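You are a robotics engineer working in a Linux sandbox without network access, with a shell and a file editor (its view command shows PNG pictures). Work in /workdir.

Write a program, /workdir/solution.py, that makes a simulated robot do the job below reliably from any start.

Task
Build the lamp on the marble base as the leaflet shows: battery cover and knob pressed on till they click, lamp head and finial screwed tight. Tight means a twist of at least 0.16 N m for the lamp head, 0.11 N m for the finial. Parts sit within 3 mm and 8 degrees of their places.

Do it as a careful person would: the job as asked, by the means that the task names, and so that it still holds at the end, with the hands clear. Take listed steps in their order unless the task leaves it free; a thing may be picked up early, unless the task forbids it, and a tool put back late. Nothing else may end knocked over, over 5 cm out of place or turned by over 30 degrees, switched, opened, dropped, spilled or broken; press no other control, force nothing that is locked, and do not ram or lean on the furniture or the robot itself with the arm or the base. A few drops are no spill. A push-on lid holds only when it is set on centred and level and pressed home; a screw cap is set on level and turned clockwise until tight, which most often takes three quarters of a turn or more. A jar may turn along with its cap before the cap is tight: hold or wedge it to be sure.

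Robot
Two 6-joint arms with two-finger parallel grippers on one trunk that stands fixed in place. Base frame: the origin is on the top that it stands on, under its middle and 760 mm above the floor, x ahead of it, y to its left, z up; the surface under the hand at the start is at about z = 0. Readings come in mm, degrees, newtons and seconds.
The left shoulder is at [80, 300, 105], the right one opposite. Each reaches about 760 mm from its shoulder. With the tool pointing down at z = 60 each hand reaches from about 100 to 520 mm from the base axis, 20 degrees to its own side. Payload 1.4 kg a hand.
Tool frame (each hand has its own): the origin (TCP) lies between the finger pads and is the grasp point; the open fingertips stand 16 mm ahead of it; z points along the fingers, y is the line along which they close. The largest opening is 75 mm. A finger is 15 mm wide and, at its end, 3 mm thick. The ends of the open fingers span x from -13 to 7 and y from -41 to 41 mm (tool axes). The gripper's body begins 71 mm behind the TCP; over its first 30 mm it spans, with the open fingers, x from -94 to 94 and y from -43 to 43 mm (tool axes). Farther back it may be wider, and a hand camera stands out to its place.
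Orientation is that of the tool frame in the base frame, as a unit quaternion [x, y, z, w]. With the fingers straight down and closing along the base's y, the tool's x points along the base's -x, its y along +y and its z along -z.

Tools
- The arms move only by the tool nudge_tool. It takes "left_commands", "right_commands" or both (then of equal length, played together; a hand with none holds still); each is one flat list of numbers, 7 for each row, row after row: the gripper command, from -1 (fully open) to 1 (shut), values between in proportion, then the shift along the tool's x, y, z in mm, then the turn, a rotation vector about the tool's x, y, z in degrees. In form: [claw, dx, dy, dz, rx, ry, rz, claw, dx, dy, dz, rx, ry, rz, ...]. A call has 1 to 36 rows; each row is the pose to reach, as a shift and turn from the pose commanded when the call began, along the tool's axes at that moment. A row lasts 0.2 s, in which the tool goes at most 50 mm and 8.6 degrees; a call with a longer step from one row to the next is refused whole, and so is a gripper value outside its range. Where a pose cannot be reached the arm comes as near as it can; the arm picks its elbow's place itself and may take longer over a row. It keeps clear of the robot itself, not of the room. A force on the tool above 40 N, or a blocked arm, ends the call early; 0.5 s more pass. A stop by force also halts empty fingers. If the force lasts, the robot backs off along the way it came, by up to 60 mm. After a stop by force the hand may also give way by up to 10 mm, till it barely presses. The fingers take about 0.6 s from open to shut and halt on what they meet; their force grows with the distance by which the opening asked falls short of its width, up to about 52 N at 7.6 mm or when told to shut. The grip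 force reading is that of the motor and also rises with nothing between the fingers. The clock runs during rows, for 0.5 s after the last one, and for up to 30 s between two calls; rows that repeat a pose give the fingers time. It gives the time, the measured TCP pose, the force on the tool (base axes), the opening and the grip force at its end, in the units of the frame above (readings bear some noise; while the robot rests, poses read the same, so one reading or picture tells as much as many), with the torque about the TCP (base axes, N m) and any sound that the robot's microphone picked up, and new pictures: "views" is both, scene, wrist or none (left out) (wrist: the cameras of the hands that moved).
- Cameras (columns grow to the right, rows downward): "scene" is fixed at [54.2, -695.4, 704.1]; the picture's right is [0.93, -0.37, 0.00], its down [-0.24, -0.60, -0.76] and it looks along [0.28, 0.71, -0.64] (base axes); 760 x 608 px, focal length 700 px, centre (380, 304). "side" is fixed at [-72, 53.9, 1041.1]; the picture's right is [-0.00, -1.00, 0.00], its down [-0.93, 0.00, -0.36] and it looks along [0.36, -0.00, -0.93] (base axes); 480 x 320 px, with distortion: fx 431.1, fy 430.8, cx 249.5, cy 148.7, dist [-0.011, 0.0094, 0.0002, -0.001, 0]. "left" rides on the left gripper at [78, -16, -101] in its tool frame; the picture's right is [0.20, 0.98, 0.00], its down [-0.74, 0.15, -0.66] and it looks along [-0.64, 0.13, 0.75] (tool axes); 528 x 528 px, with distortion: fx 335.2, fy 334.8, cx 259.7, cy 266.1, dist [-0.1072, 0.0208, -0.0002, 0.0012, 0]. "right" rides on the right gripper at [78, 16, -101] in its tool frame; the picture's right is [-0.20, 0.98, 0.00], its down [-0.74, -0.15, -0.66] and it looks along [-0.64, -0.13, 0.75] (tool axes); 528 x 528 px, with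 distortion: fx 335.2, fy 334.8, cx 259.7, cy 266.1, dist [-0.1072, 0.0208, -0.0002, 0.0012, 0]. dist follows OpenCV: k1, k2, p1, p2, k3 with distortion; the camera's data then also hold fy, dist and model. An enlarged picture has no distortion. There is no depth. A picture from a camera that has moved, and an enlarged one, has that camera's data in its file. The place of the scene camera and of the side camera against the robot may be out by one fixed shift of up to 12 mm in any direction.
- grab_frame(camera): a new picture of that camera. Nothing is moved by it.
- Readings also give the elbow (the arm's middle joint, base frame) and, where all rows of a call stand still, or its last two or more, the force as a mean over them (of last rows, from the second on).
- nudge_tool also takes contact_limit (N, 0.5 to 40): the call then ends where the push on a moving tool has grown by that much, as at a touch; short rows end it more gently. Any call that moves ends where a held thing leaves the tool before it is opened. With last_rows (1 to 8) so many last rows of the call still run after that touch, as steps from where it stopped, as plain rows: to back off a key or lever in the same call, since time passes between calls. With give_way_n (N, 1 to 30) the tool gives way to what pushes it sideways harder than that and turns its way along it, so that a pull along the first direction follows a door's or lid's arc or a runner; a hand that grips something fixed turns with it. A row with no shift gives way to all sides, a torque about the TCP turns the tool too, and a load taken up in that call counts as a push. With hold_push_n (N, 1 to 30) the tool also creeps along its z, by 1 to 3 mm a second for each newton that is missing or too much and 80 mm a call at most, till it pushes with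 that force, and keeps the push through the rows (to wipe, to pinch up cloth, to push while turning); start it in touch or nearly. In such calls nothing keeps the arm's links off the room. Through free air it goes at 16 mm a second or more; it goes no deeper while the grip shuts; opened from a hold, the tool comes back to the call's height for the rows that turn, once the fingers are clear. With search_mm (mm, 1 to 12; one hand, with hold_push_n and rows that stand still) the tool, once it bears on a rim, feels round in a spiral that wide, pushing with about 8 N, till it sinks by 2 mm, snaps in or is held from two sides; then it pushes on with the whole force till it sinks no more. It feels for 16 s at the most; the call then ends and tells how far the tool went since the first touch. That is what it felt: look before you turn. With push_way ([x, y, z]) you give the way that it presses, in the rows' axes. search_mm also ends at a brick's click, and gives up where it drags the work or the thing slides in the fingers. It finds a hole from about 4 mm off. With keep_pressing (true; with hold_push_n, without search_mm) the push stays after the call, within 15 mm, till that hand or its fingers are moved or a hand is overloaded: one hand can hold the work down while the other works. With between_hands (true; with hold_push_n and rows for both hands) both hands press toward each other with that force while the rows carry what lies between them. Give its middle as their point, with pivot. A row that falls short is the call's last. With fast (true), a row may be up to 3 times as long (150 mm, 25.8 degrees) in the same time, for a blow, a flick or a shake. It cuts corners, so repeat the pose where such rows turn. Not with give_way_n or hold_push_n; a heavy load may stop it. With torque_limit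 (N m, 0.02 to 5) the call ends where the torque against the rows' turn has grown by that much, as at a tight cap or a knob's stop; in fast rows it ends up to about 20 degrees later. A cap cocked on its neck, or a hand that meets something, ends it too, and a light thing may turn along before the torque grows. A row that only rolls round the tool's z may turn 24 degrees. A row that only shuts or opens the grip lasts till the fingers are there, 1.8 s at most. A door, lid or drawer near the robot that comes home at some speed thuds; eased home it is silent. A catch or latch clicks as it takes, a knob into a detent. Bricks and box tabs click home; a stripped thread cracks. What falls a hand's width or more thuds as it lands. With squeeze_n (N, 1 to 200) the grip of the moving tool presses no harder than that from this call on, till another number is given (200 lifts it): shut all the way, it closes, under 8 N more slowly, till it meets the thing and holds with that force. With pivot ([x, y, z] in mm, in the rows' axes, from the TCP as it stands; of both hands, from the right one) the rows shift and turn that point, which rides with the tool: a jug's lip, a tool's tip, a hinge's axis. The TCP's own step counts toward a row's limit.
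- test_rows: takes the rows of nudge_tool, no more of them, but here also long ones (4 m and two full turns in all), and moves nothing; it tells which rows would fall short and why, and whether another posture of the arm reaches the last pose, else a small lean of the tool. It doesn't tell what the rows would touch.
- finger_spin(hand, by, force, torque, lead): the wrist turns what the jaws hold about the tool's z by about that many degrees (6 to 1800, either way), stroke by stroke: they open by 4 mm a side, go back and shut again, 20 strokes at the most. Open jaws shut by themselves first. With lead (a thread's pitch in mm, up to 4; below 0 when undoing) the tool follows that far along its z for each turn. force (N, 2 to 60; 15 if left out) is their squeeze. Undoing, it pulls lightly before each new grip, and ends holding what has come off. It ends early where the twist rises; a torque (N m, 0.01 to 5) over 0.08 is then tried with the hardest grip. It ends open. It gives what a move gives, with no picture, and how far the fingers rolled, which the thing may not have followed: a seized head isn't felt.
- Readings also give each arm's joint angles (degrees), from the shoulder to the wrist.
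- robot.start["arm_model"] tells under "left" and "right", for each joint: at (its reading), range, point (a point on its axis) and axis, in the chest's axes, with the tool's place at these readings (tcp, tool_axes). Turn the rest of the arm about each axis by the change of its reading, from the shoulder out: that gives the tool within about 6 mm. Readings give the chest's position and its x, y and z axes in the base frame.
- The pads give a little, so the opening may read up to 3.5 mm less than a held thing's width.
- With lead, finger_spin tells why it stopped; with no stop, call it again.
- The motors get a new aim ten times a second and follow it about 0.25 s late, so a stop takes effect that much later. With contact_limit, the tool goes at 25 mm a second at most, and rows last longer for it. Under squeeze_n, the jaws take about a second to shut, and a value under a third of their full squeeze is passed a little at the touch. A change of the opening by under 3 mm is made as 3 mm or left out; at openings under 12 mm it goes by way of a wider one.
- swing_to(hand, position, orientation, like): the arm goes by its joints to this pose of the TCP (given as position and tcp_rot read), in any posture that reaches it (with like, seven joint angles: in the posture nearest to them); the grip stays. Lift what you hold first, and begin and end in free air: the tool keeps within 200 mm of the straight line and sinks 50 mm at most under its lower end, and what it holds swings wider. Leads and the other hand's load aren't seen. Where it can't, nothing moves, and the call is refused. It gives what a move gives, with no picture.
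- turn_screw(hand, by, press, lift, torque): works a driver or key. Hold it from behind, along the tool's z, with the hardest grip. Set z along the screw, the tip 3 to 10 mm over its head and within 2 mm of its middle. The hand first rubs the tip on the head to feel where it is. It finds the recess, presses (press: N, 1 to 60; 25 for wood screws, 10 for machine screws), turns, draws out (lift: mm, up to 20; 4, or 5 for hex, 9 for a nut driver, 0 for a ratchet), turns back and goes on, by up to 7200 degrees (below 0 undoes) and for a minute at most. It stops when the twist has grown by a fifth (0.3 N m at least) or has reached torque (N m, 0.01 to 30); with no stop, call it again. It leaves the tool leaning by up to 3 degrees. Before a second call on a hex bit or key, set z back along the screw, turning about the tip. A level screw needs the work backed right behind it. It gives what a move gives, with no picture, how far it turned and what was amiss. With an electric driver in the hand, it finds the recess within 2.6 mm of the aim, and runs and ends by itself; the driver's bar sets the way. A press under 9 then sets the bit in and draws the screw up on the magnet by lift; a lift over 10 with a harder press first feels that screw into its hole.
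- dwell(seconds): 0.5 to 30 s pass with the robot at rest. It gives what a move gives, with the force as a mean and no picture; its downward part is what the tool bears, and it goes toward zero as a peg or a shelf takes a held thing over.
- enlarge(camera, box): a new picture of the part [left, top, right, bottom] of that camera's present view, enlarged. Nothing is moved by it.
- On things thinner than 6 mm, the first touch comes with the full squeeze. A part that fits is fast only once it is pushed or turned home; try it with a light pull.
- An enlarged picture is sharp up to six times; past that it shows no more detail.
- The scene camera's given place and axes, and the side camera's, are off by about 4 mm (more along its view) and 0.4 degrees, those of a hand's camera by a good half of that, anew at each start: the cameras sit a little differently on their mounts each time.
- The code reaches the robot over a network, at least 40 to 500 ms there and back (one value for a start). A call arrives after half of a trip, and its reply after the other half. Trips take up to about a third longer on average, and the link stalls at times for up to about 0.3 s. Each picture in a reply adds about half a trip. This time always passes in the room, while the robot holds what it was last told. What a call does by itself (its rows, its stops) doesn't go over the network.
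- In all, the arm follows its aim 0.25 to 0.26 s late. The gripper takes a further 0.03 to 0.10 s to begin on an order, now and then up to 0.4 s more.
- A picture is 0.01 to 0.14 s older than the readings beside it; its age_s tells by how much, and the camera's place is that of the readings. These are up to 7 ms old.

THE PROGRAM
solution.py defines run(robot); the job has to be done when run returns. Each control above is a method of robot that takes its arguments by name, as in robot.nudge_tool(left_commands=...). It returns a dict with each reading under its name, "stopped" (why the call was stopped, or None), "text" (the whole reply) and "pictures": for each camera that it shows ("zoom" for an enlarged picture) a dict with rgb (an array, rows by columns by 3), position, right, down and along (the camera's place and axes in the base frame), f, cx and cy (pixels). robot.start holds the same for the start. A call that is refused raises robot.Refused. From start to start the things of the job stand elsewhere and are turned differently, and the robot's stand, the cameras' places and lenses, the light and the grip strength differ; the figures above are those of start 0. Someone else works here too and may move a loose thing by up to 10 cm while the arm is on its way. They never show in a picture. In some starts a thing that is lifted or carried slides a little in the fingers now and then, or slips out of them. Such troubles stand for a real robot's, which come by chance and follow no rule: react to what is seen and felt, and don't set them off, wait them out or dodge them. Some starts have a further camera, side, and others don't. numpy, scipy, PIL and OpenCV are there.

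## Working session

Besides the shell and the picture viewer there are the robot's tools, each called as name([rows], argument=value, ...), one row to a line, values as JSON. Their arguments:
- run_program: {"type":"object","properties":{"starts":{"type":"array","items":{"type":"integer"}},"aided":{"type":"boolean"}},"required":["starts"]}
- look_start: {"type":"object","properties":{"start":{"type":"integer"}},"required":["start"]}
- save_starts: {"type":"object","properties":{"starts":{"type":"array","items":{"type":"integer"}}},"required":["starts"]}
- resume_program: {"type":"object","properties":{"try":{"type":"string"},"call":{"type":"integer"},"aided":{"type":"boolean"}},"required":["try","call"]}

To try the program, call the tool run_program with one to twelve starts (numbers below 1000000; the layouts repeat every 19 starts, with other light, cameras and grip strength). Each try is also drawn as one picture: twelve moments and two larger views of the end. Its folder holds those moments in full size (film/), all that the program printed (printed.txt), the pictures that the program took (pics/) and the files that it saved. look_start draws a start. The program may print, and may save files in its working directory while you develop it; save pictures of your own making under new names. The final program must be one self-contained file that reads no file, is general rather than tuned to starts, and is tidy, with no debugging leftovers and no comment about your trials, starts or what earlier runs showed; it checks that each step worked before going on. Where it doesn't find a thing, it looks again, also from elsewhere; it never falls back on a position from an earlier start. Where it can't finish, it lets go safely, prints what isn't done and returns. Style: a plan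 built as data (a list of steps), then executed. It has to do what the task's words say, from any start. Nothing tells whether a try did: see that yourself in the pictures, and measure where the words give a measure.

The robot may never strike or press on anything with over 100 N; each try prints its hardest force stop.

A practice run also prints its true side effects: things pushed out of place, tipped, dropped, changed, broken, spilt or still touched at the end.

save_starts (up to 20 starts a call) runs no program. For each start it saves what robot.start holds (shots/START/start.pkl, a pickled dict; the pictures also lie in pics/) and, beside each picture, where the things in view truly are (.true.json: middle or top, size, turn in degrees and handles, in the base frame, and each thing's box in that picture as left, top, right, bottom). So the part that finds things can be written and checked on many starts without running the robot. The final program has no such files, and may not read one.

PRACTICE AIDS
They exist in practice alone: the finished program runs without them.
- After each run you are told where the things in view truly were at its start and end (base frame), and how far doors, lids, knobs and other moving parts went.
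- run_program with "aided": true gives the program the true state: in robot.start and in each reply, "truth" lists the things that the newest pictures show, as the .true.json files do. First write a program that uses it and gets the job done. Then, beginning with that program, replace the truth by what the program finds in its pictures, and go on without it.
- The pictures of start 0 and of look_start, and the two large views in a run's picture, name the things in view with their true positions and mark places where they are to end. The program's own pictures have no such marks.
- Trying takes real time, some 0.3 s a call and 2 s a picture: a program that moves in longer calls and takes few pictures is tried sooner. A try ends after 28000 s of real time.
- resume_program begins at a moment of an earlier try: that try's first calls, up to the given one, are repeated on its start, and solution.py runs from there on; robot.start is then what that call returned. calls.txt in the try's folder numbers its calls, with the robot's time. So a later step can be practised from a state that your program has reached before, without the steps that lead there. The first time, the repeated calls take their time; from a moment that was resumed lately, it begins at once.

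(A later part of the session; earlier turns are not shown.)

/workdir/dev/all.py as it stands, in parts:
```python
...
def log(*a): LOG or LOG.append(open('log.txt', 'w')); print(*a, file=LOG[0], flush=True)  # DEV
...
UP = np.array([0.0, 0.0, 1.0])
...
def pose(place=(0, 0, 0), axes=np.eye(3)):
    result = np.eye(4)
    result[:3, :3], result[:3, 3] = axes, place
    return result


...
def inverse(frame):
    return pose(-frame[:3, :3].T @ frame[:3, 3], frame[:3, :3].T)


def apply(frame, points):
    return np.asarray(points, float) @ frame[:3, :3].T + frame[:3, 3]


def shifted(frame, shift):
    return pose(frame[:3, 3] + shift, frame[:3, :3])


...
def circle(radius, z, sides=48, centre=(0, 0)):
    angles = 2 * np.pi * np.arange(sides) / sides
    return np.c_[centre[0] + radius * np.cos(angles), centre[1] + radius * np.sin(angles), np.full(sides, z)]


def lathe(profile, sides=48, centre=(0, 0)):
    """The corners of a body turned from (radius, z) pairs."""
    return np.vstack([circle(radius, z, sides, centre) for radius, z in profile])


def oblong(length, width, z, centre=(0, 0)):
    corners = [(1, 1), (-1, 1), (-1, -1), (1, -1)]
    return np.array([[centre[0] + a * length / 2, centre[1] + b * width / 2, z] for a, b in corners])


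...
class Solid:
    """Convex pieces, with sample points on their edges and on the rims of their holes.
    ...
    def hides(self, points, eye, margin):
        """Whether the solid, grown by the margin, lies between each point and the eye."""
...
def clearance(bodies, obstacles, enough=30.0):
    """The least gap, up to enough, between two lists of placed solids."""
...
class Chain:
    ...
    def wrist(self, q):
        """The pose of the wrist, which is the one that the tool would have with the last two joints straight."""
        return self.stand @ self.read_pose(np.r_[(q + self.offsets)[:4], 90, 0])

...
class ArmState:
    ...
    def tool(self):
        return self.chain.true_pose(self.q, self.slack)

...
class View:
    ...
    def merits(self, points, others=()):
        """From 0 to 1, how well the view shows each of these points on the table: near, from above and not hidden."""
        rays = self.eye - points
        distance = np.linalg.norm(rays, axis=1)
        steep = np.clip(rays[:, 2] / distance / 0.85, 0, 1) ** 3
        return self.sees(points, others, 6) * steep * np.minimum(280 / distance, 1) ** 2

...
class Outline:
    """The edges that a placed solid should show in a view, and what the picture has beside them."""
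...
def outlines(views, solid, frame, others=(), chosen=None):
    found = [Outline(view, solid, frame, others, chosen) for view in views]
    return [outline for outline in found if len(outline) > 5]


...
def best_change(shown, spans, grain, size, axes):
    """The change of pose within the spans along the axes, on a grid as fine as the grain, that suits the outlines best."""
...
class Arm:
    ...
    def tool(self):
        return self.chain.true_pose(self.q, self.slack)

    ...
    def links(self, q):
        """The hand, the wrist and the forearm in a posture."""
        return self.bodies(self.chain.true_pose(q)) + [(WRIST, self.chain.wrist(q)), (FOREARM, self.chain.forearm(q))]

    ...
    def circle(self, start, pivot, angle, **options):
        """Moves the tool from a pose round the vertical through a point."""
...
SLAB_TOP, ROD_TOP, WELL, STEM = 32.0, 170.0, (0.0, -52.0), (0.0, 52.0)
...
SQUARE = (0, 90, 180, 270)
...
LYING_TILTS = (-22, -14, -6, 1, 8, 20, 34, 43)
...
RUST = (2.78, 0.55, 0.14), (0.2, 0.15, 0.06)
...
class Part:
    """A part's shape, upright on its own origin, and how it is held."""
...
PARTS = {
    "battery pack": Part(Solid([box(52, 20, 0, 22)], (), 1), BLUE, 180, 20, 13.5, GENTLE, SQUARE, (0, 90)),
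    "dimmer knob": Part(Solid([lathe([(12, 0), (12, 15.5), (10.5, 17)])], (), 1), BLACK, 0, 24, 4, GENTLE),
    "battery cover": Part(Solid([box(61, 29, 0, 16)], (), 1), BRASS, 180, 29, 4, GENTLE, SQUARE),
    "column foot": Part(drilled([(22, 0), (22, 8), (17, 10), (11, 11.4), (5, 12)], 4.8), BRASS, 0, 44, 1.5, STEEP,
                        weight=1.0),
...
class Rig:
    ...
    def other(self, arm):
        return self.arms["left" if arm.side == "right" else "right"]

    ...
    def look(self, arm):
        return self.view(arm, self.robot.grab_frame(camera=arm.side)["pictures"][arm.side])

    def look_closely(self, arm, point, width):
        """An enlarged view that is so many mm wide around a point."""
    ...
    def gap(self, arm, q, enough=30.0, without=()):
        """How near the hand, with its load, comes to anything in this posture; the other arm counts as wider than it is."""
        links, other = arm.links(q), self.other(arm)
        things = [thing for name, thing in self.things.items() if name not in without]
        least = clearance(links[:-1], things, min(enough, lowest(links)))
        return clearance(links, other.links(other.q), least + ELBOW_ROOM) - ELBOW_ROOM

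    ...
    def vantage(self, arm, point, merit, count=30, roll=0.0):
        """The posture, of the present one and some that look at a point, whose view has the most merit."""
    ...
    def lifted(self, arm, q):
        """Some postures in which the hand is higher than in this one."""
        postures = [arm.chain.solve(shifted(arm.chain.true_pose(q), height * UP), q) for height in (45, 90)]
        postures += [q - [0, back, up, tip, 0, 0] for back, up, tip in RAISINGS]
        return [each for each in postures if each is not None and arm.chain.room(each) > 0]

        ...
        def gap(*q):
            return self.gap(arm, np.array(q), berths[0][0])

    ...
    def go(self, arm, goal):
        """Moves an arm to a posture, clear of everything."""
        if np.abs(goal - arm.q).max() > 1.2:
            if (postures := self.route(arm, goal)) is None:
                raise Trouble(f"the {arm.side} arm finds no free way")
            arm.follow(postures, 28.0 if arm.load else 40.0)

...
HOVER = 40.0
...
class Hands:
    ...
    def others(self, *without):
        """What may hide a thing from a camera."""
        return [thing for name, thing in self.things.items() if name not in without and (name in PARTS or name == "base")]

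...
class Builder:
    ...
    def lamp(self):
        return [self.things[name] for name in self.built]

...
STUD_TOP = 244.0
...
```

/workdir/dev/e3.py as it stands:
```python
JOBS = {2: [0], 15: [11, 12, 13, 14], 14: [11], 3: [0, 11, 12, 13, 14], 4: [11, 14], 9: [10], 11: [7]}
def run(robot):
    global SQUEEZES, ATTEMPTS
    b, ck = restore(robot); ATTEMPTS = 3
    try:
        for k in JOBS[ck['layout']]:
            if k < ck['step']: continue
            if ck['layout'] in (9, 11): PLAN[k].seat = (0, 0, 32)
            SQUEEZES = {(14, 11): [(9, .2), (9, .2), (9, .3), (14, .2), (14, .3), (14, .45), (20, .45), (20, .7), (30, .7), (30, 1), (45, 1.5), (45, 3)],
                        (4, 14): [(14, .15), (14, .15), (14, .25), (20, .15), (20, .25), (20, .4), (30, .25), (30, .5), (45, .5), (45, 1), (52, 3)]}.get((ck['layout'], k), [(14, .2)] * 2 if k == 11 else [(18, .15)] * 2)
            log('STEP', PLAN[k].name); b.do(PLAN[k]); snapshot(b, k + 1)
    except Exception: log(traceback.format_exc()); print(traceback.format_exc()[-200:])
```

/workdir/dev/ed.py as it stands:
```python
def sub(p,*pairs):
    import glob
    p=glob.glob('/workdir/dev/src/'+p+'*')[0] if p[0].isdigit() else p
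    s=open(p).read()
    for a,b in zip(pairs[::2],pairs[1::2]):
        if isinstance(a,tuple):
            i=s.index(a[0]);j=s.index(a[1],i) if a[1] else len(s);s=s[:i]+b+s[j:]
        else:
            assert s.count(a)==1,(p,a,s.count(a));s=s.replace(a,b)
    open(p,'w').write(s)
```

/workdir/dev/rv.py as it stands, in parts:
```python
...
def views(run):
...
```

View /workdir/dev/m.jpg

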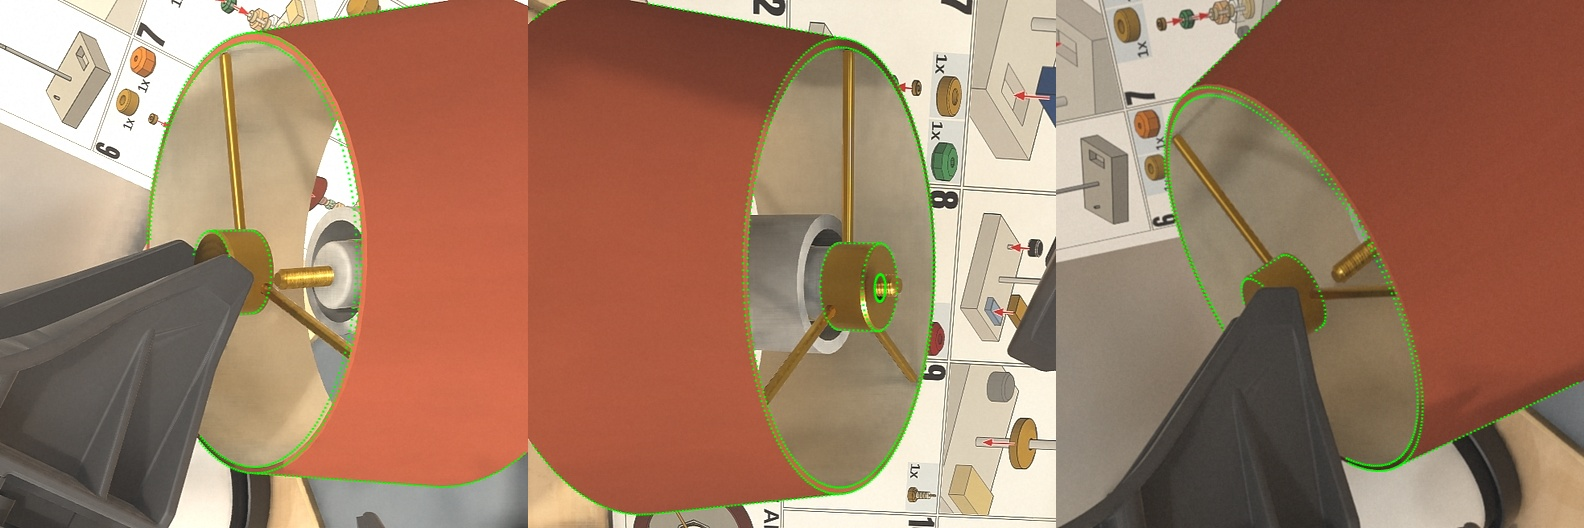

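```bash
cd /workdir/dev
cat > /tmp/e.py <<'E'
import sys;sys.path.insert(0,'/workdir/dev')
from ed import sub
sub('52', ('    "lampshade": Part(', '    "finial"'), '''    "lampshade": Part(Solid([lathe([(75, 0), (60, 78)], 64), lathe([(11.8, 72.8), (11.8, 86.6)])],
                            [(circle(3.6, 86.6), UP), (circle(58, 78, 64), UP)], window=(57, 78)),
                      RUST, 0, 24, 79, (58, 54, 62), weight=0.8),
''', '''        for flip, tilt in itertools.product((0, 180), LYING_TILTS):''', '''        for flip, tilt in itertools.product(SQUARE if self.headings == SQUARE else (0, 180), LYING_TILTS):''')
sub('35', ('    for view in views:\n        if shown', '        starts.append'), '''    for view in views:
        for things, reach in ((known + [(solid, guess)], 9), (known, 6)):
            if shown := [edges for thing in things for edges in outlines([view], *thing, known + [(solid, guess)])]:
                change = best_change(shown, [reach, reach, 0, 0, 0, 0], reach / 15, 1, view.pose[:3, :3])
                view.pose = shifted(view.pose, -change[:3])
''')
sub('45', "            if behind: log('BEHIND', self.reply['text'][:600])  # DEV\n", "")
sub('55', 'self.random.uniform(-roll, roll)', 'self.random.uniform(*rolls)', 'count=30, roll=0.0', 'count=30, rolls=(0, 0)',
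'''first the one that is nearer to it."""
        for arm in sorted(self.arms.values(), key=lambda arm: np.abs(arm.q - arm.rest)[0]):''', '''first the one that reaches farther across."""
        for arm in sorted(self.arms.values(), key=lambda arm: -arm.q[0]):''',
'''        raised = self.lifted(arm, arm.q)
''', '''        if clearance(arm.links(goal), self.other(arm).links(self.other(arm).q)) < 15:
            return None
        raised = self.lifted(arm, arm.q)
''')
sub('60', '''            self.rig.go(arm, arm.rest)
        del things["unseen"]
''', '''            for rolls in ((-115, -70), (70, 115)):
                self.look_rolled(arm, rolls)
            self.rig.go(arm, arm.rest)
        del things["unseen"]
''', '    def seek(', '''    def look_rolled(self, arm, rolls):
        """Takes a view of the base with the hand on its side, which tells the camera's errors from those of the wrist."""
        top = apply(self.rig.things["base"][1], oblong(110, 150, SLAB_TOP))
        self.rig.go(arm, self.rig.vantage(arm, top.mean(0), lambda view: view.merits(top).sum(), rolls=rolls, stay=False))
        self.views.append(self.rig.look(arm))

    def seek(''')
sub('55', 'count=30, rolls=(0, 0)', 'count=30, rolls=(0, 0), stay=True', 'if self.gap(arm, arm.q) >= 18:', 'if stay and self.gap(arm, arm.q) >= 18:')
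sub('70', '''                if hold.worth > -np.inf:
                    found.append(hold)
''', '''                if hold.worth > -np.inf:
                    hold.worth -= 12 * self.masked(arm, name, frame, shifted(frame @ grip, HOVER * UP))
                    found.append(hold)
''', '    def locate(', '''    def masked(self, arm, name, frame, tool):
        """The share of a part that other things hide from the camera of a hand at that pose."""
        points, eye = apply(frame, PARTS[name].solid.probes[::7]), (tool @ self.rig.lenses[arm.side].on_tool)[:3, 3]
        hidden = np.zeros(len(points), bool)
        for solid, place in self.others(name):
            if np.linalg.norm((place[:3, 3] - (eye + frame[:3, 3]) / 2)[:2]) < 75 + solid.radius:
                hidden |= solid.hides(apply(inverse(place), points), apply(inverse(place), eye), -0.5)
        return hidden.mean()

    def locate(''', '''        view = self.rig.look_closely(arm, apply(frame, part.solid.middle), 2 * part.solid.bound + 2 * span + 10)
''', '''        if self.masked(arm, name, frame, arm.tool()) > 0.6:
            return frame
        view = self.rig.look_closely(arm, apply(frame, part.solid.middle), 2 * part.solid.bound + 2 * span + 10)
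''')
sub('80', "*((90, 125) if step.mouth else ())", "*((90, (-125, 125)) if step.mouth else ())",
("                    self.rig.go(arm, self.rig.vantage(arm, apply(guess", "            self.eyes = [(arm, None) for"), '''                    self.rig.go(arm, self.rig.vantage(arm, apply(guess, part.solid.middle), lambda view: Outline(
                        view, part.solid, guess, self.lamp()).lengths.sum(), stay=False))
''', '''        frame = self.things[step.name][1]
        if not (self.is_near''', '''        frame = self.things.get(step.name, self.things["base"])[1]
        if not (self.is_near''', '(0, 0, 147), "lamp head", (STUD_TOP, 168), mouth=76', '(0, 0, 150.5), "lamp head", (STUD_TOP, 171.5), mouth=73', '(0, 0, 234)', '(0, 0, 237.3)')
E
python3 /tmp/e.py; sed -i 's/(4, 14): .*}.get/(15, 14): [(26, .17), (26, .17), (18, .17), (26, .25), (26, .35), (35, .35), (45, .5), (52, 3)]}.get/' e3.py; ls ../runs/017_start15/ck*; python3 build.py e3.py $(ls ../runs/017_start15/ck* | sort -V | tail -1)
```

```text
../runs/017_start15/ck113.pkl
../runs/017_start15/ck156.pkl
calls 156 step 13
2006 lines
```

```bash
cd /workdir/dev; ls; wc -l src/*; cat e3.py
```

```text
Calibration priors fixed (stand pitch -1 etc.): dev/cal/K.pkl = (errors, things) for layout K; good to 0.5mm, scale +0.4%.
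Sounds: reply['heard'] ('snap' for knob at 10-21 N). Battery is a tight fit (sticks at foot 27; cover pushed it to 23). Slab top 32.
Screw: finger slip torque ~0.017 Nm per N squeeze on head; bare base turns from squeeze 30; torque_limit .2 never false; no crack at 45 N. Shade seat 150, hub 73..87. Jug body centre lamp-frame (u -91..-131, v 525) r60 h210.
006_start0.npy
006_start0_x.npy
006_start0_x2.npy
006_start5.npy
006_start5_x.npy
006_start5_x2.npy
009_start0.new
009_start0.npy
009_start0.pkl
009_start13.new
009_start13.npy
009_start13.pkl
009_start2.new
009_start2.npy
009_start2.pkl
a.txt
all.py
b.txt
build.py
c1.py
c2.py
cal
cal_old
ck
d1.py
d2.py
d3.py
d4.py
d5.py
data.py
e1.py
e2.py
e3.py
ed.py
f1.py
g1.txt
g2.txt
gold
gold1.py
gold2.py
gold3.py
gold4.py
gold5.py
gold6.py
gold7.py
harness.py
ident.py
kin.py
lg.sh
lib0.py
load.py
m.jpg
m.png
m1.png
m2.png
m3.png
mont.py
p1.txt
p2.txt
pfit.py
pfit2.py
prior.py
rv.py
sfm.py
sq.sh
src
start.pkl
t1.py
t10.py
t11.py
t12.py
t13.py
t14.py
t15.py
t16.py
t17.py
t2.py
t20.py
t21.py
t22.py
t23.py
t24.py
t25.py
t26.py
t27.py
t28.py
t29.py
t3.py
t30.py
t4.py
t5.py
t6.py
t7.py
t8.py
t9.py
   105 src/00_head.py
   104 src/10_solids.py
    98 src/20_chain.py
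    37 src/25_hand.py
    80 src/30_view.py
   165 src/35_fit.py
    69 src/40_calib.py
   215 src/45_arm.py
    24 src/50_models.py
    96 src/52_parts.py
   157 src/55_rig.py
   103 src/58_finder.py
   178 src/60_survey.py
   154 src/70_hands.py
   371 src/80_lamp.py
  1956 total
JOBS = {2: [0], 15: [11, 12, 13, 14], 14: [11], 3: [0, 11, 12, 13, 14], 4: [11, 14], 9: [10], 11: [7]}
def run(robot):
    global SQUEEZES, ATTEMPTS
    b, ck = restore(robot); ATTEMPTS = 3
    try:
        for k in JOBS[ck['layout']]:
            if k < ck['step']: continue
            if ck['layout'] in (9, 11): PLAN[k].seat = (0, 0, 32)
            SQUEEZES = {(14, 11): [(9, .2), (9, .2), (9, .3), (14, .2), (14, .3), (14, .45), (20, .45), (20, .7), (30, .7), (30, 1), (45, 1.5), (45, 3)],
                        (15, 14): [(26, .17), (26, .17), (18, .17), (26, .25), (26, .35), (35, .35), (45, .5), (52, 3)]}.get((ck['layout'], k), [(14, .2)] * 2 if k == 11 else [(18, .15)] * 2)
            log('STEP', PLAN[k].name); b.do(PLAN[k]); snapshot(b, k + 1)
    except Exception: log(traceback.format_exc()); print(traceback.format_exc()[-200:])
```

resume_program(try="017_start15", call=156)

```text
start 15: the program ran to its end; ended at 944 s after 293 calls; force stops 0; side effects: lamp finial is still touched; picture: runs/018_start15/film.png
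truly, at the start (base frame, mm): column foot middle [254.0, -397.0, 6.0], turned -170.0 degrees; clear block middle [243.0, -164.0, 18.0], turned -57.0 degrees; spacer ring middle [257.0, -267.0, 10.0], turned -37.0 degrees; amber block middle [490.0, -389.0, 12.0], turned 59.0 degrees; spacer ring middle [392.0, -389.0, 5.0], turned 73.0 degrees; green block middle [326.0, -185.0, 15.0], turned 168.0 degrees; spacer ring middle [469.0, -152.0, 10.0], turned 114.0 degrees; red bead middle [370.0, -251.0, 14.0], turned 147.0 degrees; battery pack middle [291.0, 248.0, 16.0], turned 8.0 degrees; diffuser tube middle [246.0, 141.0, 26.0], turned -44.0 degrees; lampshade middle [429.0, 232.0, 49.0], turned -88.0 degrees; battery cover middle [304.0, 175.0, 13.0], turned 0.0 degrees; dimmer knob middle [299.0, 378.0, 9.0], turned 36.0 degrees; lamp head middle [445.0, -246.0, 19.0], turned -11.0 degrees; finial middle [213.0, 236.0, 17.0], turned -123.0 degrees; lamp parts tray middle [373.0, -241.0, 6.0], turned -88.0 degrees
truly, at the end (base frame, mm): column foot middle [254.0, -397.0, 6.0], turned -170.0 degrees; clear block middle [243.0, -164.0, 18.0], turned -57.0 degrees; spacer ring middle [257.0, -267.0, 10.0], turned -37.0 degrees; amber block middle [490.0, -389.0, 12.0], turned 59.0 degrees; spacer ring middle [392.0, -389.0, 5.0], turned 73.0 degrees; green block middle [326.0, -185.0, 15.0], turned 168.0 degrees; spacer ring middle [469.0, -152.0, 10.0], turned 114.0 degrees; red bead middle [370.0, -251.0, 14.0], turned 147.0 degrees; battery pack middle [291.0, 248.0, 16.0], turned 8.0 degrees; diffuser tube middle [391.0, -4.0, 199.0], turned -25.0 degrees; lampshade middle [391.0, -4.0, 194.0], turned -114.0 degrees; battery cover middle [304.0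, 175.0, 13.0], turned 0.0 degrees; dimmer knob middle [299.0, 378.0, 9.0], turned 36.0 degrees; lamp head middle [391.0, -4.0, 203.0], turned -132.0 degrees; finial middle [391.0, -4.0, 255.0], turned -174.0 degrees; marble lamp base middle [391.0, -4.0, 85.0], turned -88.0 degrees
finial: the finial does not go on
finial: the finial does not go on
finial: the finial does not go on
k + 1)
                               ~~~~^^^^^^^^^
  File "solution.py", line 1934, in do
    raise Trouble(f"the {step.name} could not be fitted")
<run_path>.Trouble: the finial could not be fitted
```

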